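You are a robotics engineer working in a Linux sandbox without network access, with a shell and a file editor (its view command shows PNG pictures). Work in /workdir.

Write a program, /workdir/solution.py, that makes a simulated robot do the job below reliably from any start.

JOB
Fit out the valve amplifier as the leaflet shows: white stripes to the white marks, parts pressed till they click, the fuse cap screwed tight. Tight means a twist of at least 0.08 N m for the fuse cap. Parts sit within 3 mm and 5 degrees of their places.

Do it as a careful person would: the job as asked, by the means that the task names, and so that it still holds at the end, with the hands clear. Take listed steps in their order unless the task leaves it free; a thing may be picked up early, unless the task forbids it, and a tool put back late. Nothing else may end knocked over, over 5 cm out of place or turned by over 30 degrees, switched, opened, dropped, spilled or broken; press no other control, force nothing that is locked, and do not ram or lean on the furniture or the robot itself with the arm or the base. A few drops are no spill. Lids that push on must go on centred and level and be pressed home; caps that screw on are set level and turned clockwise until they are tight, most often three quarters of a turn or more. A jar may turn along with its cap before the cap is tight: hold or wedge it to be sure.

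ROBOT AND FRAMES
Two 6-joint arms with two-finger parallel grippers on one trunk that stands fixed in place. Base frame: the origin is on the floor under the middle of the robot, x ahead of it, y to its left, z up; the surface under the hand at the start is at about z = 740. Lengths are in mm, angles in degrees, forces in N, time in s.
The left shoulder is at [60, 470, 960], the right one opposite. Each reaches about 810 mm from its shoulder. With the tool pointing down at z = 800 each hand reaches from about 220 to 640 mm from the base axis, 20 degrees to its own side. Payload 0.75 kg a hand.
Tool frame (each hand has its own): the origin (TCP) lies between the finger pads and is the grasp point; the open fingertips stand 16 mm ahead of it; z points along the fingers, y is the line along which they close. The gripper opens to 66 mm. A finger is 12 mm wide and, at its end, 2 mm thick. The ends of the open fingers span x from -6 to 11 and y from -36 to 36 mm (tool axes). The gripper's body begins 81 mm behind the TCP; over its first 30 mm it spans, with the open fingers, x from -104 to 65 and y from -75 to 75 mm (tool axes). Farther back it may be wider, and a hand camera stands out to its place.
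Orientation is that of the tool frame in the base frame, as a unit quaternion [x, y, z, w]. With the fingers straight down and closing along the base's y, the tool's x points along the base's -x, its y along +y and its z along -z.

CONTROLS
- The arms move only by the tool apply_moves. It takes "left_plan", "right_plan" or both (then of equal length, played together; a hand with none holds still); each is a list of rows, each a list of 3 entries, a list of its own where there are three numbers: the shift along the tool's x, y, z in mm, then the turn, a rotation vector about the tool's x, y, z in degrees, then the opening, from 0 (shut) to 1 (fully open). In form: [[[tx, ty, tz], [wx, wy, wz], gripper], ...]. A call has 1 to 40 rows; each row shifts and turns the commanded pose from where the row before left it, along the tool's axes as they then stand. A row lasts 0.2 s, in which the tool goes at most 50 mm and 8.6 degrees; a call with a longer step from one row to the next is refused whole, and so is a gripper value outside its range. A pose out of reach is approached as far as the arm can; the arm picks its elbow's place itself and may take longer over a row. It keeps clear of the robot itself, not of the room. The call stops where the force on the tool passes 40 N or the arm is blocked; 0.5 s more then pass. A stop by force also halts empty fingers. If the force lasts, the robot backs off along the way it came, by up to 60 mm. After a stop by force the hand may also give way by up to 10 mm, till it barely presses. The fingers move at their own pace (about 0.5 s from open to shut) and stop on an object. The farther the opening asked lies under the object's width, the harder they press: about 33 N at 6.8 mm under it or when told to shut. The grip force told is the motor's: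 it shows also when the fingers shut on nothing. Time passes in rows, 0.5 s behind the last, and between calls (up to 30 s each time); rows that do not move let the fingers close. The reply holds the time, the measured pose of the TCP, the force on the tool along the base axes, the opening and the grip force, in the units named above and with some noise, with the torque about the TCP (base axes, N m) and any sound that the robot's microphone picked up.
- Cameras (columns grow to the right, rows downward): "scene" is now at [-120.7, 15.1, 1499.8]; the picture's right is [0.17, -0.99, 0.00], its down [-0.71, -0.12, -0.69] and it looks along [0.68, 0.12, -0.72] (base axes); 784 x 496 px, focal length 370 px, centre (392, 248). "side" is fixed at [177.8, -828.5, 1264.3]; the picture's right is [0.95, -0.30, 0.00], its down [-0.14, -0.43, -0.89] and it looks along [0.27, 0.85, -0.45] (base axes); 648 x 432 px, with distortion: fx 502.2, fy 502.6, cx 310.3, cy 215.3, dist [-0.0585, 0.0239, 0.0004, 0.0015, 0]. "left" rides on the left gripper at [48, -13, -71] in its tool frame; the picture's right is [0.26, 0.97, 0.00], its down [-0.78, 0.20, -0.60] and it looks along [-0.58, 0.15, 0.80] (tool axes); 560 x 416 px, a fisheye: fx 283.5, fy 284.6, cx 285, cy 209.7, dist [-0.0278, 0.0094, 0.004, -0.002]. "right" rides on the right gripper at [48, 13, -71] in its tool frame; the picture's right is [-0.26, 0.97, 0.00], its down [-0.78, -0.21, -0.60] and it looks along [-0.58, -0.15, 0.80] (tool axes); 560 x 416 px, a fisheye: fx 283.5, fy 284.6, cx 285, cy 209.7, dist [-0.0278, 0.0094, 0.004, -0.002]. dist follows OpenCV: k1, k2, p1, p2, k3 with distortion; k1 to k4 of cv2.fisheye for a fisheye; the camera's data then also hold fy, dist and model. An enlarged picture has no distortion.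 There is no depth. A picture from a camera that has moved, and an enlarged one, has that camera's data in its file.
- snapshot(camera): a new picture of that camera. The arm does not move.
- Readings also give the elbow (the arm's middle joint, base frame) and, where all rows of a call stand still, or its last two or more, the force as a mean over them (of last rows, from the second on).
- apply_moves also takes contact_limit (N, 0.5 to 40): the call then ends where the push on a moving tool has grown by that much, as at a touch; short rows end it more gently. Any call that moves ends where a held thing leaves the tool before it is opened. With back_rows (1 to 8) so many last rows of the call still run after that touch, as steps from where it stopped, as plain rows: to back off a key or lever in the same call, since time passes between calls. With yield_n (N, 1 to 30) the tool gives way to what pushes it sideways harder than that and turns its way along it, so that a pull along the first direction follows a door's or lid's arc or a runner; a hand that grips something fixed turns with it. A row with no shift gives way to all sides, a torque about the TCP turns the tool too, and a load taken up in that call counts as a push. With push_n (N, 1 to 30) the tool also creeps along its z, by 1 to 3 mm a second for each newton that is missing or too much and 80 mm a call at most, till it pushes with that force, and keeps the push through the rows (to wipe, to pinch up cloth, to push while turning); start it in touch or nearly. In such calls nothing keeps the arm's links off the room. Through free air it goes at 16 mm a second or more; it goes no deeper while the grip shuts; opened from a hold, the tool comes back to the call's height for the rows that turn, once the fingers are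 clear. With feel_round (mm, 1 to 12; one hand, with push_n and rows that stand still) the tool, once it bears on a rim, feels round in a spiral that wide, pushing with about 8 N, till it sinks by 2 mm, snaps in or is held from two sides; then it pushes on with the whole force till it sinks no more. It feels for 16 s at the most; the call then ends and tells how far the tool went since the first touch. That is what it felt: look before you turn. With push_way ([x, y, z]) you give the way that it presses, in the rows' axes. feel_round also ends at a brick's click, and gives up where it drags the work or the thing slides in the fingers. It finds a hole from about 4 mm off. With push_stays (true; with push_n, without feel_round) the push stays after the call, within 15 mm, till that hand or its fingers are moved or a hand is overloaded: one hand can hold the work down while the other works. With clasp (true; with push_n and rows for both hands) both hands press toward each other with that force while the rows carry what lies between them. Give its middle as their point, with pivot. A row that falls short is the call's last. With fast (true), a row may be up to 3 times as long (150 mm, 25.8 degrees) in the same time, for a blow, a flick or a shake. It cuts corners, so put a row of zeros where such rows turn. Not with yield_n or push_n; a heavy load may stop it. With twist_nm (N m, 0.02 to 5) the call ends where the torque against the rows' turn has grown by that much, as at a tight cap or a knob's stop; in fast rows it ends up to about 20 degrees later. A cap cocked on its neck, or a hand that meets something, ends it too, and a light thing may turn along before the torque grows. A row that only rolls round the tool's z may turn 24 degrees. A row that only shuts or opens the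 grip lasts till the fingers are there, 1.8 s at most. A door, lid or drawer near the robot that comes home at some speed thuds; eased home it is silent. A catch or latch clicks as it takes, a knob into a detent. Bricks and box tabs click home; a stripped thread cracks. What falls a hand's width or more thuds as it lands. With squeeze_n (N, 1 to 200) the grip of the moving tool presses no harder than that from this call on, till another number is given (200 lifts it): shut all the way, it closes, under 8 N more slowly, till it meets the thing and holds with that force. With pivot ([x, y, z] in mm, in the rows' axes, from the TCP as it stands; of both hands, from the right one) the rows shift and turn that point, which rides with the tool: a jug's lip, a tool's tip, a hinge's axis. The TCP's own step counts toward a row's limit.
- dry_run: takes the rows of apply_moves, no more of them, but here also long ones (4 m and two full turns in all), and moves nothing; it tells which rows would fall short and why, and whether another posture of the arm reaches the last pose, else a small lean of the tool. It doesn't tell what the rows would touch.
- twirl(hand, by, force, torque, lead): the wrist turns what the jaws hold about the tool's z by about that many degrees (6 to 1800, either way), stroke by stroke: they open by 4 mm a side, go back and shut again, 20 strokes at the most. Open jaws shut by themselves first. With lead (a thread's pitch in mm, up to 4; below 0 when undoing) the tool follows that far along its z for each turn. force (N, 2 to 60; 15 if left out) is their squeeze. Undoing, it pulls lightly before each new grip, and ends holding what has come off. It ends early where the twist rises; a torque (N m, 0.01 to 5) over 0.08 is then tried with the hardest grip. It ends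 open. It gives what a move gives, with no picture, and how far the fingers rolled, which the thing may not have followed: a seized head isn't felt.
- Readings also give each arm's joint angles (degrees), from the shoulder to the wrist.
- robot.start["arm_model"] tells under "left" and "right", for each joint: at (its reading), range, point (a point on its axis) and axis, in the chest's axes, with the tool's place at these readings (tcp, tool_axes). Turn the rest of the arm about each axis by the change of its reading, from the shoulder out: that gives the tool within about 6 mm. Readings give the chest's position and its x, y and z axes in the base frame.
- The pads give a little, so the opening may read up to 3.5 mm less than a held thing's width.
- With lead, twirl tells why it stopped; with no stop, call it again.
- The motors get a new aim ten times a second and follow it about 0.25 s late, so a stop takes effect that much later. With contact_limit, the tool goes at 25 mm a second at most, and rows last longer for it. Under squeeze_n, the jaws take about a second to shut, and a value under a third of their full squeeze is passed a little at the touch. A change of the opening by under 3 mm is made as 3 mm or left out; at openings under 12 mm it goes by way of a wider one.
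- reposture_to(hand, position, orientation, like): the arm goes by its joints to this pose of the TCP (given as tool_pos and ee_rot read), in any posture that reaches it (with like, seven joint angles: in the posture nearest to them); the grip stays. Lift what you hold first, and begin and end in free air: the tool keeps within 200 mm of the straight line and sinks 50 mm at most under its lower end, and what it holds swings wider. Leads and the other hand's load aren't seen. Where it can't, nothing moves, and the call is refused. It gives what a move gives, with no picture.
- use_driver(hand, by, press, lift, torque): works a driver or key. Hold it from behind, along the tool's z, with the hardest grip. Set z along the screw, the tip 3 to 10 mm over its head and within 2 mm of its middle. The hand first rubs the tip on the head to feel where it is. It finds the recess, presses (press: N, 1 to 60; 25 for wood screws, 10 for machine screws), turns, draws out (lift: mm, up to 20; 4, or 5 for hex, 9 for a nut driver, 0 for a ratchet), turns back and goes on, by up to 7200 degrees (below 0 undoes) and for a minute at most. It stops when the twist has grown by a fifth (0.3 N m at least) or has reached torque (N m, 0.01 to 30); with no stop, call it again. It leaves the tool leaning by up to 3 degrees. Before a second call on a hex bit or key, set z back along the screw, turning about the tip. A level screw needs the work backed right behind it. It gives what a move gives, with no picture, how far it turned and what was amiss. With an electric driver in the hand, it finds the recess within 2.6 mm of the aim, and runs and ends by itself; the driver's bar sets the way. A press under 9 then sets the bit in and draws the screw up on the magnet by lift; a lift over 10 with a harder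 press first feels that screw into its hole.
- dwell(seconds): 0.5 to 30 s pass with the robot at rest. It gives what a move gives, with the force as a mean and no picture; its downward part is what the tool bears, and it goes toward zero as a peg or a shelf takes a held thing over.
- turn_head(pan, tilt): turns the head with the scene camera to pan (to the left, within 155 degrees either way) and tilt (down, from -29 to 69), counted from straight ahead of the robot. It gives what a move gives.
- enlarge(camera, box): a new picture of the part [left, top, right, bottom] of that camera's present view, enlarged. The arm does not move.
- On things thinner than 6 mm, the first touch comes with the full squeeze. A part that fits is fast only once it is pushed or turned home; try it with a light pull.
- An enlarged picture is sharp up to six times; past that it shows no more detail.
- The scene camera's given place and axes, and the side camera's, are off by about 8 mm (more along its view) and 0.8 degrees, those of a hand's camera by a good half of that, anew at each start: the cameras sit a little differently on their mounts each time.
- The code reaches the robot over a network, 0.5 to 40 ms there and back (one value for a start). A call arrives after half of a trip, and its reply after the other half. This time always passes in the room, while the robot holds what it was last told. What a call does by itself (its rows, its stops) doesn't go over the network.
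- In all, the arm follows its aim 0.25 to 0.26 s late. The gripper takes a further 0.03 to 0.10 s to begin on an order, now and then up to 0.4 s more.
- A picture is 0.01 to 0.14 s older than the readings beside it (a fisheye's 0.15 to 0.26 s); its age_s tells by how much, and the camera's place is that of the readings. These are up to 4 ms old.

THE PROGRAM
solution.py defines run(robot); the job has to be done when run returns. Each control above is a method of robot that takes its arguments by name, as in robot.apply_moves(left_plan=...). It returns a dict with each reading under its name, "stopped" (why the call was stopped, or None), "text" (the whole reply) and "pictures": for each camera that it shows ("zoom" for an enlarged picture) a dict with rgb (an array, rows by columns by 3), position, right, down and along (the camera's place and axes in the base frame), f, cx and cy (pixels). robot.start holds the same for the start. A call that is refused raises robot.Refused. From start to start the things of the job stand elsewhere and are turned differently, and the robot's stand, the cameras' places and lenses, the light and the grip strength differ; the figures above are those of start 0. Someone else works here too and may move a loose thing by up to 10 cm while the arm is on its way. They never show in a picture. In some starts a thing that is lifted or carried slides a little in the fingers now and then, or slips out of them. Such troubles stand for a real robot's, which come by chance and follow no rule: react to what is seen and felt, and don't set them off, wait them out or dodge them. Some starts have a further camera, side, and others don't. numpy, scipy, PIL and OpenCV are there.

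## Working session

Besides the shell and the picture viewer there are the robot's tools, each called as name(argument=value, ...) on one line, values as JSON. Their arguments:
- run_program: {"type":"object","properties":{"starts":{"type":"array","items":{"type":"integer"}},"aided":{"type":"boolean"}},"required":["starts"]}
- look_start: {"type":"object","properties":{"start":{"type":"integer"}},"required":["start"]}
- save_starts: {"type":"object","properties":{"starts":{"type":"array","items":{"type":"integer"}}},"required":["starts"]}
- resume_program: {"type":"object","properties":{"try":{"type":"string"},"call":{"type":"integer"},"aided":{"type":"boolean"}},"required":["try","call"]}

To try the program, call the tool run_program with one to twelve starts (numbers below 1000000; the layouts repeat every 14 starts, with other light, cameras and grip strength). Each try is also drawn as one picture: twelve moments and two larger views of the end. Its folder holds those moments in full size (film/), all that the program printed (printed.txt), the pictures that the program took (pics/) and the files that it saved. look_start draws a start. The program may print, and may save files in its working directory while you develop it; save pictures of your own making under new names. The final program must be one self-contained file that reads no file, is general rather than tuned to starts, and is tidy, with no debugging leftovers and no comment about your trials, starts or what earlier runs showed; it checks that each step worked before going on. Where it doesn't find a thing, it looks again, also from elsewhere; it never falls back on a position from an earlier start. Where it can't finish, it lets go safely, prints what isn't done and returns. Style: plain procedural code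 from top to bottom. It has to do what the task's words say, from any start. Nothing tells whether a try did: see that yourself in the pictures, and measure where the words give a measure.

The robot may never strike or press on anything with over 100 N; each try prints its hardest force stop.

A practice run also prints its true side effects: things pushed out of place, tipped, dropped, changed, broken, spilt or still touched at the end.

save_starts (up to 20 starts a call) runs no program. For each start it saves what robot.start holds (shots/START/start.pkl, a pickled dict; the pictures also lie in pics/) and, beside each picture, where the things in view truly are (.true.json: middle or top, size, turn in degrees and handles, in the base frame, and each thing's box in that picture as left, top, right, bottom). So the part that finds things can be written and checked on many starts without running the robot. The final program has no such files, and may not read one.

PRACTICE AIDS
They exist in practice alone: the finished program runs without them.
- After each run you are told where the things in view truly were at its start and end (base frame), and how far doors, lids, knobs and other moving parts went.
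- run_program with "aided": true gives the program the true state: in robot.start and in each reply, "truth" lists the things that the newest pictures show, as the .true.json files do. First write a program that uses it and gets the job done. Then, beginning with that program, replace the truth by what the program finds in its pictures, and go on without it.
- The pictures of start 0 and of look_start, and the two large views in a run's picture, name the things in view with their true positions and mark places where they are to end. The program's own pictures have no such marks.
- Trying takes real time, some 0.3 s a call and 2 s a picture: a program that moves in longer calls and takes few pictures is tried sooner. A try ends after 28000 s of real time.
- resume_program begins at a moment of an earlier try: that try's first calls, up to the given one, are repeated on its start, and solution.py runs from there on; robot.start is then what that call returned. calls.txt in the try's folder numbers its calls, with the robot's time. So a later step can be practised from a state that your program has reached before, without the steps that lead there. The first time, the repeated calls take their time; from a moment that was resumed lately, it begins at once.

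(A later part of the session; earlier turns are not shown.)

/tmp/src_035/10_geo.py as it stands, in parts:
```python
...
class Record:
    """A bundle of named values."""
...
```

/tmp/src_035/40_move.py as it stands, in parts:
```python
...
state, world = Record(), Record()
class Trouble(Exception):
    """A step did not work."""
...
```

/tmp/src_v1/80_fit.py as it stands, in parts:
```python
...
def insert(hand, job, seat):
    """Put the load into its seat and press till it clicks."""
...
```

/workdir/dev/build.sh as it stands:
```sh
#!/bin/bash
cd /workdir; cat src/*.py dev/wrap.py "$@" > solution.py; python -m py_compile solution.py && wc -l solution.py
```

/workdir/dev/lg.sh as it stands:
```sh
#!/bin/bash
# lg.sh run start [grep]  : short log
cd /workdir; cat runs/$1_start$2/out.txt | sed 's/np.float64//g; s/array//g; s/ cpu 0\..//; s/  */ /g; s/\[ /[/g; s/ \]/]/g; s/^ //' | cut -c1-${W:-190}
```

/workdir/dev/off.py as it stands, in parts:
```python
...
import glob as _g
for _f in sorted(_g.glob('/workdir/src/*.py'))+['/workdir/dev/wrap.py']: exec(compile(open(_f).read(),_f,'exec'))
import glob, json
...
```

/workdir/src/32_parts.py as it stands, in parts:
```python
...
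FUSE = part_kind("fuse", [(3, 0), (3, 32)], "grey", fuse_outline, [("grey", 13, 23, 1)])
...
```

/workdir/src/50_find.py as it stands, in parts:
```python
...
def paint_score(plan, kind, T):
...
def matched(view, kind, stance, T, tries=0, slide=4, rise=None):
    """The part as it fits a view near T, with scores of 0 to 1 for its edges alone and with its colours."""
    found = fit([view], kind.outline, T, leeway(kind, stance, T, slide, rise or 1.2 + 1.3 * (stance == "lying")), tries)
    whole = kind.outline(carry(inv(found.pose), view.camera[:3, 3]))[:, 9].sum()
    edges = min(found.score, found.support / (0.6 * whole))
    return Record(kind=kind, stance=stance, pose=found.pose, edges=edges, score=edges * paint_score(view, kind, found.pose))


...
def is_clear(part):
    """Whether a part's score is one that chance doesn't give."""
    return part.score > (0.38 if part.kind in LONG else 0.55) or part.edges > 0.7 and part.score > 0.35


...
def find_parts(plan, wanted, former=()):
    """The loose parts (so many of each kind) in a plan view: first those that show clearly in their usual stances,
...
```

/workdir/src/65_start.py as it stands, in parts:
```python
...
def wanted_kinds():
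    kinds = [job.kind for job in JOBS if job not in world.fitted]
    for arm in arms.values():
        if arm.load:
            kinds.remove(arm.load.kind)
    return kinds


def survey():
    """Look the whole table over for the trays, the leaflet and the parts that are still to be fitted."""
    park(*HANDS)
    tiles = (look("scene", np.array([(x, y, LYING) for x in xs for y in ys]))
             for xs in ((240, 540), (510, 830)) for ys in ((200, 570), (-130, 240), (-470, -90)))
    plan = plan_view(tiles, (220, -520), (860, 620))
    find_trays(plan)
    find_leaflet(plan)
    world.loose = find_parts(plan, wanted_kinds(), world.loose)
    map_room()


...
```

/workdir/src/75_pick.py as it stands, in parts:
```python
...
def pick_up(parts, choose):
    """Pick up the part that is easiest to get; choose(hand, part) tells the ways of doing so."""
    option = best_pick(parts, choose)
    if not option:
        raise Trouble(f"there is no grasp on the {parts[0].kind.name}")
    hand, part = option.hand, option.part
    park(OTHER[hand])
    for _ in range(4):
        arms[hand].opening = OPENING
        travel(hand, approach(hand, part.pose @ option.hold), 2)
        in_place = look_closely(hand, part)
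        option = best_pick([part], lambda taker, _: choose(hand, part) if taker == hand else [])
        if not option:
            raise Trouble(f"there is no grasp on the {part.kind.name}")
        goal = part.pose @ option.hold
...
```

```bash
cd /workdir; cat > /tmp/e.py <<'EOF'
import sys; sys.path.insert(0,'/workdir/dev'); from sub import *
sub('src/50_find.py','''    return Record(kind=kind, stance=stance, pose=found.pose, edges=edges, score=edges * paint_score(view, kind, found.pose))
''','''    score = edges * paint_score(view, kind, found.pose)
    if kind is FUSE and stance == "lying":      # so small a thing is easily matched by chance
        score *= score
    return Record(kind=kind, stance=stance, pose=found.pose, edges=edges, score=score)
''')
sub('src/65_start.py','''    world.loose = find_parts(plan, wanted_kinds(), world.loose)
''','''    world.loose = [part for part in find_parts(plan, wanted_kinds(), world.loose)
                   if is_clear(part) or part.kind is not FUSE or part.stance == "standing"]
''')
sub('src/75_pick.py','''    if not option:
        raise Trouble(f"there is no grasp on the {parts[0].kind.name}")
''','''    if not option:
        world.refuted += parts
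        raise Trouble(f"there is no grasp on the {parts[0].kind.name}")
''')
EOF
python /tmp/e.py; sed 's/^run=drop_run.*/run=drop_run([1],[FUSE])/' dev/drop2.py > dev/drop3.py; sh dev/build.sh dev/tr.py dev/drop3.py; cat dev/wrap.py dev/tr.py | head -220
```

```text
2894 solution.py

# ======================= development wrappers =======================
import pickle, time, os, sys, io, contextlib, traceback, builtins
np.set_printoptions(precision=1, suppress=True, linewidth=220)
cv2.setNumThreads(1)
KINDS={k.name:k for k in SEARCH_ORDER}
def d6(T): return np.r_[T[:3,3],turn_of(T)]
DEV=Record(calls=0,views=0,out=None,ims=[],truth=None)
def log(*a):
    DEV.out.write('%6.1f #%d '%(state.reading['time'] if hasattr(state,'reading') else 0,DEV.calls)+' '.join(('%.2f'%x if isinstance(x,float) else str(x)) for x in a)+'\n'); DEV.out.flush()
def print(*a):
    e=sys.exc_info()[1]
    if e is not None and not isinstance(e,Trouble): log('EXCEPTION',traceback.format_exc()); builtins.print('EXCEPTION')
    log('PRINT',*a); builtins.print(*a)
class Proxy:
    def __init__(s,r): s.r=r; s.start=r.start; s.Refused=r.Refused
    def __getattr__(s,n):
        f=getattr(s.r,n)
        def g(**k):
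            DEV.calls+=1
            r=f(**k)
            odd=[l for l in r['text'].splitlines() if not any(l.startswith(p) for p in ('stops so far','time','left joints','right joints','left_','right_','chest','head pan','truth'))] if n not in('enlarge','snapshot') else []
            if odd or r.get('stopped'): log('  TEXT',n,r.get('stopped'),' | '.join(odd)[:400])
            if 'truth' in r: DEV.truth=r['truth']
            return r
        return g
class Pk(pickle.Pickler):
    def persistent_id(s,o):
        if isinstance(o,Record) and hasattr(o,'profile'): return o.name
    def reducer_override(s,o):
        if isinstance(o,Record): return (dict,(),None,None,iter([kv for kv in vars(o).items() if kv[0]!='view']+[('__rec__',1)]))
        return NotImplemented
class Up(pickle.Unpickler):
    def persistent_load(s,n): return KINDS[n]
def revive(o,memo):
    if id(o) in memo: return memo[id(o)]
    if isinstance(o,dict):
        if '__rec__' in o:
            r=memo[id(o)]=Record(); vars(r).update({k:revive(v,memo) for k,v in o.items() if k!='__rec__'}); return r
        return {k:revive(v,memo) for k,v in o.items()}
    if isinstance(o,(list,tuple)): return type(o)(revive(v,memo) for v in o)
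    return o
def dump(o,name):
    with open(name,'wb') as f: Pk(f).dump(o)
def undump(name): return revive(Up(open(name,'rb')).load(),{})
def snapshot_state():
    return dict(state={k:v for k,v in vars(state).items() if k not in('robot','reading','lenses')},lenses={c:{k:(v if k!='rgb' else v.shape) for k,v in l.items()} for c,l in state.lenses.items()},
                world={k:v for k,v in vars(world).items() if k!='heights'},arms=arms,calls=DEV.calls,views=DEV.views)
def checkpoint(tag):
    dump(snapshot_state(),'ck%04d.pkl'%DEV.calls); log('CHECKPOINT',tag)
def restore(name):
    D=undump(name); vars(state).update(D['state']); vars(world).update(D['world']); arms.update(D['arms'])
    state.lenses={c:{**l,'rgb':np.zeros(l['rgb'],np.uint8)} for c,l in D['lenses'].items()}
    DEV.calls,DEV.views=D['calls'],D['views']
    world.fitted=[next(j for j in JOBS if j.kind is f.kind and np.allclose(j.pose,f.pose)) for f in world.fitted]
    if not hasattr(state,'gains'): state.gains=pickle.load(open(os.path.dirname(name)+'/gains.pkl','rb'))
    for p in world.loose: p.edges=0
    if hasattr(world,'backdrop'): map_room()
def overlay(view,items):
    im=np.ascontiguousarray(np.clip(view.raw,0,255).astype(np.uint8)).copy()
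    for outline,T,col in items:
        for p in trace(view,outline,T,np.zeros((1,6))).pixels: cv2.circle(im,(int(p[0]*16),int(p[1]*16)),13,col,-1,cv2.LINE_AA,4)
    return im
def keep_image(name,im): cv2.imwrite(name,im[...,::-1],[cv2.IMWRITE_JPEG_QUALITY,92])
_look,_fit=look,fit
def look(camera,points):
    v=_look(camera,points); DEV.views+=1; v.id=DEV.views; v.items=[]; v.cam=camera
    os.makedirs('v',exist_ok=True)
    dump(dict(png=cv2.imencode('.png',np.clip(np.asarray(v.raw)+.5,0,255).astype(np.uint8))[1],camera=v.camera,f=v.f,centre=v.centre,covers=v.covers,cam=camera,tools={h:tool(h) for h in HANDS},loads={h:arms[h].load for h in HANDS},
              chassis=getattr(world,'chassis',None),fitted=world.fitted,loose=world.loose,by=sys._getframe(1).f_code.co_name,call=DEV.calls),'v/%03d.pkl'%v.id)
    return v
def fit(views,outline,T,twists,*a,**k):
    r=_fit(views,outline,T,twists,*a,**k); v=views[0]
    if hasattr(v,'id'):
        who=sys._getframe(1).f_code.co_name
        if who!='matched': log('  fit v%d %s %s score %.2f sup %d'%(v.id,v.cam,who,r.score,r.support),'moved',d6(inv(T)@r.pose))
        for v in views:
            im=overlay(v,[(outline,r.pose,(255,255,0))]); cv2.putText(im,'%d %s %.2f'%(v.id,who,r.score),(4,16),0,.55,(255,255,0),1,cv2.LINE_AA); keep_image('v/%03d.jpg'%v.id,im)
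            dump(dict(T=T,pose=r.pose,covers=v.covers,camera=v.camera),'v/%03d_%s.pkl'%(v.id,who))
    return r
_find_parts=find_parts
def find_parts(plan,wanted,*a):
    t=time.process_time(); parts=_find_parts(plan,wanted,*a); plan.free=None
    keep_image('survey%04d.jpg'%DEV.calls,np.rot90(overlay(plan,[(p.kind.outline,p.pose,(255,255,0)) for p in parts]+[(lambda e,st=st:tray_edges(st),T,(255,0,0)) for T,st in zip(world.trays,(STANDS,FUSE_STAND))])))
    log('survey %.0fs'%(time.process_time()-t),len(parts),'of',len(wanted),' '.join('%s/%s%d(%d,%d)'%(p.kind.name[:7],p.stance[0],p.score*100,*p.pose[:2,3]) for p in parts)); return parts
def traced(name,show=lambda r,*a,**k:''):
    f=globals()[name]
    def g(*a,**k):
        t=time.process_time(); r=f(*a,**k); log(name,[x if isinstance(x,(str,int)) else round(x,1) for x in a if isinstance(x,(str,int,float))],show(r,*a,**k),'cpu %.1f'%(time.process_time()-t)); return r
    globals()[name]=g
def force(h): return np.array(state.reading[h+'_wrist_force'])
def _init(s,*a): Exception.__init__(s,*a); log('TROUBLE',*a,'in',[f.name for f in traceback.extract_stack()[-7:-1] if f.name!='g'])
Trouble.__init__=_init
def session(body):
    def run(robot):
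        DEV.out=open('out.txt','w')
        try: body(Proxy(robot))
        except Exception: log('CRASH',traceback.format_exc()); builtins.print('CRASH',traceback.format_exc()[-300:])
        log('END cpu',time.process_time())
    return run
def resume(robot,name):
    state.robot=robot; restore(name); note(robot.start)
def true_offset(kind,seat_local,tag=''):
    if 'truth' not in state.robot.start: return
    tr=state.robot.snapshot(camera='scene').get('truth')
    if not tr: return
    tr=tr if isinstance(tr,list) else tr['things']
    ch=[t for t in tr if 'chassis' in t['name']][0]; C=shift(*ch['centre'][:2],DECK)@rz(ch['yaw'])
    own=[t for t in tr if t['name'].endswith(kind.name)]
    if not own: return log('TRUE none')
    t=min(own,key=lambda t:norm((carry(inv(C@seat_local),t['centre']))[:2]))
    log('TRUE',tag,kind.name,'foot',carry(inv(C@seat_local),t['centre'])-Z*(kind.height-kind.pins)/2,'yaw',wrap(t['yaw']-ch['yaw']),'tilt',t['tilt'])
traced('check_chassis',lambda r:(round(r,1),d6(world.chassis)))
traced('choose_handles',lambda r,g:r and [(h,carry(o.hold,PAD).round(),int(acos(-o.hold[2,2])),round(float(o.cost),1)) for h,o in r.items()])
def hs(H): return 'z%.0f t%.0f turn%.0f'%(carry(H,PAD)[2],atan2(H[2,0],-H[2,2]),heading(H[:3,1]))
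traced('pick_up',lambda o,*a:(o.part.kind.name,o.hand,hs(o.hold),'cost %.1f'%o.cost,o.fits,o.part.pose[:3,3],'q',joints(o.hand)))
traced('close_on',lambda r,h,k,T,w:(r,arms[h].width))
traced('plan_handover',lambda o,*a:o and (hs(o.hold),'cost %.1f'%o.cost,o.pose[:3,3]))
traced('stripe_turn',lambda r,s,*a:(round(float(wrap(r[0])),1),int(r[1]),[(round(float(np.nanmax(np.r_[x,0])),2),int(wrap(TURNS[np.nan_to_num(x).argmax()]))) for x in s]))
traced('end_is_closed',lambda r,view,T:(r,np.ptp(np.percentile(np.log(sample(view.rgb,project(view,carry(T,np.vstack([ring_points(r,76,24) for r in (3,6,9,12,14)])))).mean(-1)+10),(5,95)))))
traced('bear_down',lambda r,h,seat,*a:(d6(inv(seat)@tool(h)@arms[h].load.pose),'F',force(h),'w',arms[h].width))
traced('line_up',lambda r,h,job:(hs(inv(arms[h].load.pose)),'q',joints(h)))
traced('set_down',lambda r,*a,**k:world.loose[-1].pose[:3,3]); traced('drag',lambda r,g:(d6(world.chassis),[arms[h].width for h in HANDS]))
traced('press_home',lambda r,*a:state.heard); traced('press_on_top'); traced('find_stripe',lambda r,*a:r); traced('seat_error',lambda r,*a:r); traced('search'); traced('make_room'); traced('roll_aside',lambda r,p,w:w)
traced('tighten',lambda r,j:state.reading['right_wrist_torque']+state.reading['left_wrist_torque'])
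_fit_part,_seat_part,_tighten,_play=fit_part,seat_part,tighten,play
def fit_part(job):
    log('======== JOB',JOBS.index(job),job.kind.name); checkpoint('job %d'%JOBS.index(job)); DEV.job=job
    return _fit_part(job)
def seat_part(hand,job):
    checkpoint('taken'); r=_seat_part(hand,job); true_offset(job.kind,job.pose,'END'); return r
def tighten(job):
    checkpoint('tighten'); r=_tighten(job); true_offset(job.kind,job.pose,'TIGHT'); return r
def play(plans,*a,**k):
    r=_play(plans,*a,**k)
    if 'twist_nm' in k: log('  stroke',r,[(arms[h].width,joints(h)[5].round(),state.reading[h+'_wrist_torque']) for h in plans])
    return r
_load_seen,_views_of_load,_sinks_past=load_seen,views_of_load,sinks_past
def views_of_load(hand,job):
    c,v=_views_of_load(hand,job); DEV.seat=c@job.pose; return c,v
def load_seen(hand,views):
    p=_load_seen(hand,views)
    r=p; p=r[0]
    if sys._getframe(1).f_code.co_name=='pass_rim':
        m=inv(DEV.seat)@tool(hand)@p; log('  twist %.1f'%heading(m[:3,0])) if arms[hand].load.kind in KNOBS else 0; log('  LOAD views',len(views),'foot',m[:3,3],'lean',np.degrees(m[:2,2]),'change',d6(inv(arms[hand].load.pose)@p))
    return r
traced('sinks_past',lambda r,*a:r); traced('lies_as_it_did',lambda r,h:(r,round(arms[h].load.score,2),hs(inv(arms[h].load.pose)))); traced('find_load',lambda r,h:hs(inv(arms[h].load.pose))); traced('look_down',lambda r,*a:bool(r))
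_look_closely,_matched=look_closely,matched
def matched(view,*a):
    r=_matched(view,*a)
    if hasattr(view,'id'): DEV.found.append(r)
    return r
def look_closely(hand,part):
    DEV.found=[]; T0=part.pose
    try: return _look_closely(hand,part)
    finally: log('look_closely v%d'%DEV.views,part.kind.name,part.stance,' '.join('%d/%d%s'%(100*b.edges,100*b.score,b.stance[0]) for b in sorted(DEV.found,key=lambda b:-b.score)[:3]),'moved',(middle_of(part.kind,part.pose)-middle_of(part.kind,T0)).round(),int(angle(T0[:3,2],part.pose[:3,2])))
_stripe_signs=stripe_signs
def stripe_signs(view,kind,T):
    dump(dict(T=T,kind=kind,covers=view.covers),'v/%03d_stripe.pkl'%view.id); return _stripe_signs(view,kind,T)
_run=run
@session
def run(robot): _run(robot)
def go_on(ck,last=99,tight=False):
    @session
    def run(robot):
        resume(robot,'/workdir/runs/'+ck)
        if tight: persist(tighten,JOBS[2])
        for job in JOBS[:last+1]:
            if job in world.fitted: continue
            persist(fit_part,job)
            if job.kind is CAP: persist(tighten,job)
        clear_hands()
    return run
_drag_play=play
def play(plans,*a,**k):
    f=sys._getframe(1)
    if f.f_code.co_name=='drag': log('  drag pulls',f.f_locals['pulls'][:,:2].ravel(),'F',force('left'),force('right'),[arms[h].width for h in HANDS],d6(world.chassis)[[0,1,5]])
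    return _drag_play(plans,*a,**k)
```

run_program(starts=[164,158], aided=true)

```text
start 164: the program ran to its end; ended at 263 s after 150 calls; force stops 0; side effects: none; picture: runs/038_start164/film.png
truly, at the start (base frame, mm): amplifier chassis middle [528.0, 93.0, 789.0], turned -2.0 degrees; fuse middle [560.0, -168.0, 764.0], turned -89.0 degrees; transformer cover middle [599.0, -306.0, 776.0], turned 87.0 degrees; large valve middle [549.0, 415.0, 767.0], turned -104.0 degrees; large valve middle [745.0, 379.0, 764.0], turned -67.0 degrees; brown-based valve middle [585.0, 255.0, 766.0], turned -129.0 degrees; small valve middle [545.0, 369.0, 758.0], turned -54.0 degrees; small valve middle [719.0, 322.0, 762.0], turned -82.0 degrees; valve screen middle [339.0, 278.0, 758.0], turned -63.0 degrees; valve screen middle [354.0, 383.0, 758.0], turned 114.0 degrees; capacitor middle [614.0, -179.0, 763.0], turned -91.0 degrees; capacitor middle [672.0, -343.0, 763.0], turned -168.0 degrees; grey knob middle [507.0, -192.0, 757.0], turned 41.0 degrees; black knob middle [450.0, -304.0, 757.0], turned 36.0 degrees; grey knob middle [345.0, -365.0, 749.0], turned -108.0 degrees; fuse cap middle [641.0, -240.0, 760.0], turned 169.0 degrees
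truly, at the end (base frame, mm): amplifier chassis middle [400.0, 36.0, 789.0], turned 0.0 degrees; fuse middle [518.0, 98.0, 804.0], turned -138.0 degrees; transformer cover middle [599.0, -306.0, 776.0], turned 87.0 degrees; large valve middle [549.0, 415.0, 767.0], turned -104.0 degrees; large valve middle [745.0, 379.0, 764.0], turned -67.0 degrees; brown-based valve middle [585.0, 255.0, 766.0], turned -129.0 degrees; small valve middle [545.0, 369.0, 758.0], turned -54.0 degrees; small valve middle [719.0, 322.0, 762.0], turned -82.0 degrees; valve screen middle [339.0, 278.0, 758.0], turned -63.0 degrees; valve screen middle [354.0, 383.0, 758.0], turned 114.0 degrees; capacitor middle [614.0, -179.0, 763.0], turned -91.0 degrees; capacitor middle [672.0, -343.0, 763.0], turned -168.0 degrees; grey knob middle [507.0, -192.0, 757.0], turned 41.0 degrees; black knob middle [450.0, -304.0, 757.0], turned 36.0 degrees; grey knob middle [345.0, -365.0, 749.0], turned -108.0 degrees; fuse cap middle [641.0, -240.0, 760.0], turned 169.0 degrees
Trouble: dropped on purpose.

start 158: the program ran to its end; ended at 305 s after 180 calls; force stops 0; side effects: none; picture: runs/038_start158/film.png
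truly, at the start (base frame, mm): amplifier chassis middle [576.0, 23.0, 789.0], turned 175.0 degrees; fuse middle [555.0, -180.0, 764.0], turned -90.0 degrees; transformer cover middle [553.0, -358.0, 776.0], turned -111.0 degrees; large valve middle [528.0, 251.0, 768.0], turned -61.0 degrees; large valve middle [709.0, 436.0, 767.0], turned -4.0 degrees; brown-based valve middle [579.0, 148.0, 755.0], turned -113.0 degrees; small valve middle [602.0, 383.0, 758.0], turned 31.0 degrees; small valve middle [584.0, 459.0, 758.0], turned 29.0 degrees; valve screen middle [453.0, 452.0, 766.0], turned 2.0 degrees; valve screen middle [467.0, 320.0, 786.0], turned -89.0 degrees; capacitor middle [656.0, -195.0, 763.0], turned -131.0 degrees; capacitor middle [700.0, -320.0, 763.0], turned -179.0 degrees; grey knob middle [428.0, -182.0, 757.0], turned 54.0 degrees; black knob middle [469.0, -292.0, 757.0], turned 149.0 degrees; grey knob middle [314.0, -237.0, 749.0], turned 107.0 degrees; fuse cap middle [627.0, -335.0, 760.0], turned 68.0 degrees
truly, at the end (base frame, mm): amplifier chassis middle [388.0, 36.0, 789.0], turned 179.0 degrees; fuse middle [269.0, -25.0, 804.0], turned 104.0 degrees; transformer cover middle [553.0, -358.0, 776.0], turned -111.0 degrees; large valve middle [528.0, 251.0, 768.0], turned -61.0 degrees; large valve middle [709.0, 436.0, 767.0], turned -4.0 degrees; brown-based valve middle [579.0, 148.0, 755.0], turned -113.0 degrees; small valve middle [602.0, 383.0, 758.0], turned 31.0 degrees; small valve middle [584.0, 459.0, 758.0], turned 29.0 degrees; valve screen middle [453.0, 452.0, 766.0], turned 2.0 degrees; valve screen middle [467.0, 320.0, 786.0], turned -89.0 degrees; capacitor middle [654.0, -197.0, 763.0], turned -132.0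 degrees; capacitor middle [697.0, -320.0, 763.0], turned 179.0 degrees; grey knob middle [428.0, -182.0, 757.0], turned 54.0 degrees; black knob middle [469.0, -292.0, 757.0], turned 149.0 degrees; grey knob middle [314.0, -237.0, 749.0], turned 107.0 degrees; fuse cap middle [627.0, -335.0, 760.0], turned 68.0 degrees
Trouble: a move was stopped (stopped in row 1 (left hand): the held thing left the tool; the commanded pose is now the measured one).
Trouble: dropped on purpose.
```

```bash
cd /workdir; W=220 sh dev/lg.sh 038 158 | grep -v "fit v" | head -90; echo; W=200 sh dev/lg.sh 038 164 | grep -v "fit v\|drag" | tail -32
```

```text
73.5 #44 survey 14s 15 of 15 transfo/s89(545,-355) capacit/l82(693,-286) capacit/l70(677,-212) fuse ca/s87(621,-332) black k/s76(461,-288) brown-b/l66(541,164) large v/l56(490,223) large v/l46(703,398) screen/l70(448,419
91.6 #46 choose_handles [] [('left', ([105., -18., 12.]), 7, 0.6), ('right', ([-30., 60., 12.]), 40, 1.6)]
109.0 #56 drag pulls [-4. 0. -4. 0.] F [11.2 -11.1 -0.1] [-12.5 -7.6 2.7] [27.8, 31.0] [567.3 26.1 175.]
110.2 #57 drag pulls [-4.6 -0.4 -4.2 0.] F [21.6 -10.4 -0.5] [19.7 7.3 -2.9] [28.1, 29.9] [550.6 26.7 173.8]
111.3 #58 drag pulls [-5.1 -0.8 -4.4 0.1] F [22. -7.2 -0.2] [18.1 6. -1.5] [28.4, 29.6] [534.4 26.3 172.5]
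112.5 #59 drag pulls [-5.7 -1.1 -4.6 0.3] F [21.2 -7.8 -2.1] [17.1 3.4 -3.] [28.4, 29.6] [518.1 25.8 171.5]
113.6 #60 drag pulls [-6.3 -1.4 -4.8 0.3] F [22. -6.9 -0.5] [15. 3.5 -3.6] [28.4, 29.6] [503.1 25.8 171.]
114.7 #61 drag pulls [-6.8 -1.7 -5.1 0.5] F [21.8 -6.5 -4.1] [15. 4.2 -5.2] [28.4, 29.6] [488.7 25.4 170.9]
115.8 #62 drag pulls [-6.8 -1.7 -5.3 0.6] F [23.9 -2.6 0.1] [12.5 -1. -1.1] [28.7, 29.6] [474.6 24.5 171.]
117.0 #63 drag pulls [-6.8 -1.7 -5.4 0.9] F [20.7 -2.1 -0.8] [12.7 -0.2 0.3] [28.7, 29.3] [460.3 23.1 171.]
118.2 #64 drag pulls [-6.8 -1.8 -5.6 1.2] F [23. -4.4 0.8] [13.2 -0.5 -0.7] [28.7, 29.0] [447. 21.8 171.1]
119.3 #65 drag pulls [-6.7 -1.9 -5.7 1.5] F [21.4 -3. 0.] [11.3 -2.7 -0.3] [28.7, 29.0] [434.7 21.4 171.2]
120.4 #66 drag pulls [-6.7 -2.1 -5.7 1.8] F [21.9 -1. -0.5] [11.8 -3.7 -0.4] [28.7, 28.7] [423.8 21.9 171.5]
121.3 #67 drag pulls [-6.6 -2.3 -5.7 2.1] F [21. -3.5 -1.7] [11.8 -3.8 0.1] [28.7, 28.7] [414.4 22.2 171.9]
122.3 #68 drag pulls [-6.6 -2.4 -6.2 2.4] F [25.8 -4.6 -0.1] [10.7 -6.3 8.6] [28.7, 28.7] [411.8 22.8 172.5]
123.3 #69 drag pulls [-6.5 -2.5 -6.5 2.7] F [24.3 -4. 0.] [12.8 -8.1 7.9] [29.0, 28.4] [410.4 23.1 172.8]
124.2 #70 drag pulls [-6.5 -2.6 -6.4 2.8] F [22.2 -0.2 0.6] [2.6 -15. 8.6] [28.4, 28.4] [406. 23.6 174.]
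125.3 #71 drag pulls [-6.6 -2.4 -6.3 2.8] F [22.1 -3.2 -6.] [0.8 -15.6 10.5] [19.4, 27.8] [398.9 25. 177.5]
126.6 #72 drag [] (([398.9, 25. , 788. , 0. , 0. , 177.5]), [18.6, 27.8])
139.4 #79 check_chassis [] ((25.0), ([402.2, 25.3, 788. , 0. , 0. , 170.4]))
139.4 #79 choose_handles [] [('left', ([105., -18., 12.]), 0, 0.3), ('right', ([-105., 52., 26.]), 15, 0.5)]
153.8 #85 drag pulls [-4. 0.6 -4. 0.6] F [-2.5 4.8 4.7] [-13.6 -12.8 2.8] [28.7, 49.9] [402.2 25.3 170.4]
154.7 #86 drag pulls [-4.9 -0.1 -3.8 1.5] F [3.1 15.8 7.4] [-14.9 -22.5 8.7] [28.4, 50.5] [402. 24.8 171.7]
155.7 #87 drag pulls [-5.7 -1. -3.8 2.6] F [6.4 15.8 7.6] [-16.8 -28.7 9.2] [28.4, 50.8] [401.9 25. 172.2]
156.6 #88 drag pulls [-6.5 -1.9 -3.8 3.5] F [6.6 16.7 7.5] [-15.6 -26.5 9.4] [28.4, 50.8] [401.2 25.6 173.]
157.5 #89 drag pulls [-6.5 -2.5 -3.8 4.4] F [13.5 12.3 12.] [-8.1 -21.6 -0.6] [28.4, 50.8] [400.1 26.4 174.2]
158.6 #90 drag pulls [-6.3 -2.9 -3.8 4.9] F [8.9 18.3 8.2] [-12.4 -26.9 5.] [28.4, 51.0] [397.8 27.6 176.3]
159.5 #91 drag pulls [-6.2 -3.3 -3.8 5.1] F [10.1 19.3 4.5] [-2.3 -20.9 6.2] [28.7, 50.8] [396.1 28.5 177.9]
160.3 #92 drag pulls [-6. -3.7 -3.8 5.2] F [7.5 22.5 7.6] [16.7 -4.2 1.4] [28.7, 50.8] [395.5 28.7 178.3]
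161.0 #93 drag pulls [-5.3 -3.2 -3.3 4.6] F [13.9 6.5 -0.7] [-7.6 -19.2 -12.6] [25.5, 50.5] [388. 27.4 -177.5]
161.0 #94 TEXT apply_moves stopped in row 1 (left hand): the held thing left the tool; the commanded pose is now the measured one stopped in row 1 (left hand): the held thing left the tool; the commanded pose is now the 
163.6 #96 TROUBLE a move was stopped (stopped in row 1 (left hand): the held thing left the tool; the commanded pose is now the measured one) in ['slide_chassis', 'drag', 'play', 'play', 'play']
163.6 #96 PRINT Trouble: a move was stopped (stopped in row 1 (left hand): the held thing left the tool; the commanded pose is now the measured one).
177.6 #104 check_chassis [] ((23.1), ([379.4, 38.2, 788. , 0. , 0. , 179.6]))
177.6 #110 survey 15s 15 of 15 transfo/s88(545,-355) capacit/l83(693,-286) capacit/l70(677,-212) fuse ca/s84(619,-331) black k/s76(461,-288) brown-b/l70(541,163) large v/l56(490,223) large v/l46(703,398) screen/l70(448,4
177.6 #110 ======== JOB 1 fuse
177.6 #110 CHECKPOINT job 1
177.6 #110 make_room [] 
199.2 #112 look_closely v32 fuse standing 52/69s moved [0. -0. -2.] 0
206.5 #118 close_on ['right', (6.0)] (True, 5.2)
208.2 #119 pick_up [] ('fuse', 'right', 'z31 t-0 turn-150', 'cost 0.3', True, ([547.1, -177. , 745.4]), 'q', ([31.4, 53.9, 51. , -0.1, 75.3, -88.5]))
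216.0 #123 DROPPED fuse 3 [([544.0, -205.0, 764.0], -77, 0)]
216.0 #123 TROUBLE dropped on purpose in ['run', 'limited', 'fit_part', 'fit_part', 'take', 'dropping']
216.0 #123 PRINT Trouble: dropped on purpose.
217.9 #126 check_chassis [] ((0.1), ([379.5, 38.1, 788. , 0. , 0. , 179.6]))
217.9 #132 survey 16s 15 of 15 transfo/s88(545,-355) capacit/l84(690,-286) capacit/l70(675,-214) fuse ca/s86(621,-332) black k/s76(461,-288) brown-b/l70(541,163) large v/l56(490,223) large v/l45(703,398) screen/l70(448,4
217.9 #132 ======== JOB 1 fuse
217.9 #132 CHECKPOINT job 1
217.9 #132 make_room [] 
246.3 #137 look_down ['right', 160, 240] True
246.3 #137 look_closely v42 fuse standing 61/25s moved [0. -1. 0.] 0
253.1 #142 look_down ['right', 160, 240] True
253.1 #142 look_closely v45 fuse standing 68/31s moved [0. 0. 0.] 0
260.0 #147 look_down ['right', 160, 240] True
260.0 #147 look_closely v48 fuse standing 69/32s moved [-0. -1. -0.] 0
266.5 #152 look_down ['right', 160, 240] True
266.5 #152 look_closely v51 fuse standing 69/30s moved [-0. 1. 0.] 0
274.7 #157 close_on ['right', (6.0)] (True, 4.9)
276.6 #158 pick_up [] ('fuse', 'right', 'z31 t-0 turn120', 'cost 0.4', True, ([537. , -202.6, 748.]), 'q', ([29.3, 49. , 60. , 0.3, 71.7, -1.1])) cpu 11.7
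276.6 #158 CHECKPOINT taken
282.6 #159 line_up ['right'] ('z30 t0 turn120', 'q', ([66.2, 32.6, 80.7, 0.2, 66.4, -143.7]))
282.6 #162 LOAD views 2 foot [1.3 -1.5 34.1] lean [-0.5 -0.6] change [-0.1 0.1 -1.9 0.5 -0.3 0.]
289.6 #168 bear_down ['right', 16.5, 0] (([-0. , -0.4, 16.4, -0. , -0.1, 0.2]), 'F', ([-0.5, 1. , 2.9]), 'w', 5.2)
289.6 #168 sinks_past ['right', 20] True
289.6 #171 LOAD views 2 foot [-0.3 -0.4 15.9] lean [0.7 0.4] change [-0.1 -0.2 -0.4 -0.4 0.7 -0.]
293.1 #172 bear_down ['right', -2] (([0.3, 0.6, -0.4, -0.2, -0.1, 0.2]), 'F', ([1.4, 1.8, 4.2]), 'w', 5.2)
294.0 #173 bear_down ['right', (-0.9), 0] (([0.4, 0.8, 0.9, 0.1, -0. , 0.3]), 'F', ([-3.6, -7. , -0.3]), 'w', 5.2)
294.0 #173 press_home ['right'] 
296.3 #176 TRUE END fuse foot [-0.1 1.1 0.] yaw -75.00 tilt 0
296.3 #177 seat_error ['right'] 2.73
304.5 #180 END cpu 79.15

159.7 #84 pick_up [] ('fuse', 'right', 'z31 t-48 turn165', 'cost 8.8', True, ([558.8, -165.1, 746.1]), 'q', ([19. , 43.9, 84.9, 66.9, 42. , -105.1]))
166.6 #88 DROPPED fuse 4 [([545.0, -202.0, 751.0], -137, 90)]
166.6 #88 TROUBLE dropped on purpose in ['run', 'limited', 'fit_part', 'fit_part', 'take', 'dropping']
166.6 #88 PRINT Trouble: dropped on purpose.
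169.0 #91 check_chassis [] ((0.1), ([398. , 36.3, 788. , 0. , 0. , 0.3]))
169.0 #97 survey 15s 15 of 15 transfo/s82(600,-305) capacit/l68(648,-179) capacit/l49(681,-372) fuse ca/s89(642,-238) black k/s84(450,-303) brown-b/l64(558,277) large v/l65(501,412) large v/l56(706,36
169.0 #97 ======== JOB 1 fuse
169.0 #97 CHECKPOINT job 1
169.0 #97 make_room [] 
192.1 #99 look_closely v39 fuse lying 73/53l 69/48l moved [-2. -0. -0.] 1
199.7 #105 close_on ['right', (6.0)] (True, 5.0)
201.7 #106 pick_up [] ('fuse', 'right', 'z10 t-90 turn90', 'cost 5.1', False, ([554.3, -213.2, 750.8]), 'q', ([29.1, 51.3, 58.8, -1. , 69.6, -104.1]))
201.7 #106 plan_handover ['right'] ('z31 t6 turn90', 'cost 2.5', ([341. , -67.8, 1014.6])) cpu 1.0
205.7 #108 lies_as_it_did ['right'] (True, (0.77), 'z10 t-89 turn90')
217.3 #113 close_on ['left', (6.0)] (True, 5.0)
225.2 #116 CHECKPOINT taken
228.0 #117 line_up ['left'] ('z30 t6 turn90', 'q', ([40.7, 51.9, 45.6, -4.3, 78.1, -138.3]))
228.0 #120 LOAD views 2 foot [4.7 1.8 36.5] lean [-4.9 -0.8] change [-2.2 -0.6 0.3 -0.6 4.7 0.]
235.7 #126 bear_down ['left', 16.5, 0] (([-1.2, 1. , 20.5, 0.4, 0.4, -0.]), 'F', ([10.3, -7.4, 11.2]), 'w', 5.0)
237.1 #127 bear_down ['left', 16.5, 2] (([-1.5, 0.9, 20.4, 0.4, 0.4, -0.]), 'F', ([8.3, -6.1, 11.5]), 'w', 5.0)
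238.2 #128 bear_down ['left', 16.5, 4] (([-1.5, 0.6, 20.4, 0.3, 0.4, 0.1]), 'F', ([-1.1, 2.7, 10.6]), 'w', 5.0)
238.2 #128 sinks_past ['left', 20] False
239.8 #132 LOAD views 2 foot [-4.1 0.8 29.2] lean [6.4 0.1] change [3.5 0.6 -0.5 0.3 -6.3 -0.]
247.1 #138 bear_down ['left', 16.5, 0] (([-0.7, -0.5, 17.4, 0. , 0.2, 0.]), 'F', ([2.6, -2.8, 4.]), 'w', 5.0)
247.1 #138 sinks_past ['left', 20] True
247.1 #141 LOAD views 2 foot [1.3 0.6 18.] lean [-2.1 -0.3] change [-0.9 -0.3 0.4 -0.3 1.5 0.]
250.8 #142 bear_down ['left', -2] (([-0.7, 0.4, -0.1, 0.1, 0.1, -0.2]), 'F', ([1.5, -1.5, 6.8]), 'w', 5.0)
251.8 #143 bear_down ['left', (-0.6), 0] (([-0.7, 0.5, -0.1, 0.1, 0.2, -0.2]), 'F', ([2.1, -0.7, 5.6]), 'w', 5.0)
251.8 #143 press_home ['left'] 
255.1 #146 TRUE END fuse foot [0. 0. 0.] yaw -138.00 tilt 180
255.1 #147 seat_error ['left'] 2.53
262.9 #150 END cpu 66.43
```

```bash
cd /workdir; sh dev/build.sh dev/tr.py; rm -rf /tmp/src_039; cp -r src /tmp/src_039; df -h /workdir | tail -1; du -sh runs; free -m
```

```text
2854 solution.py
/dev/vda        252G   13G   69G  16% /
11G	runs
               total        used        free      shared  buff/cache   available
Mem:            3984         391        3539          13         318        3593
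Swap:              0           0           0
```

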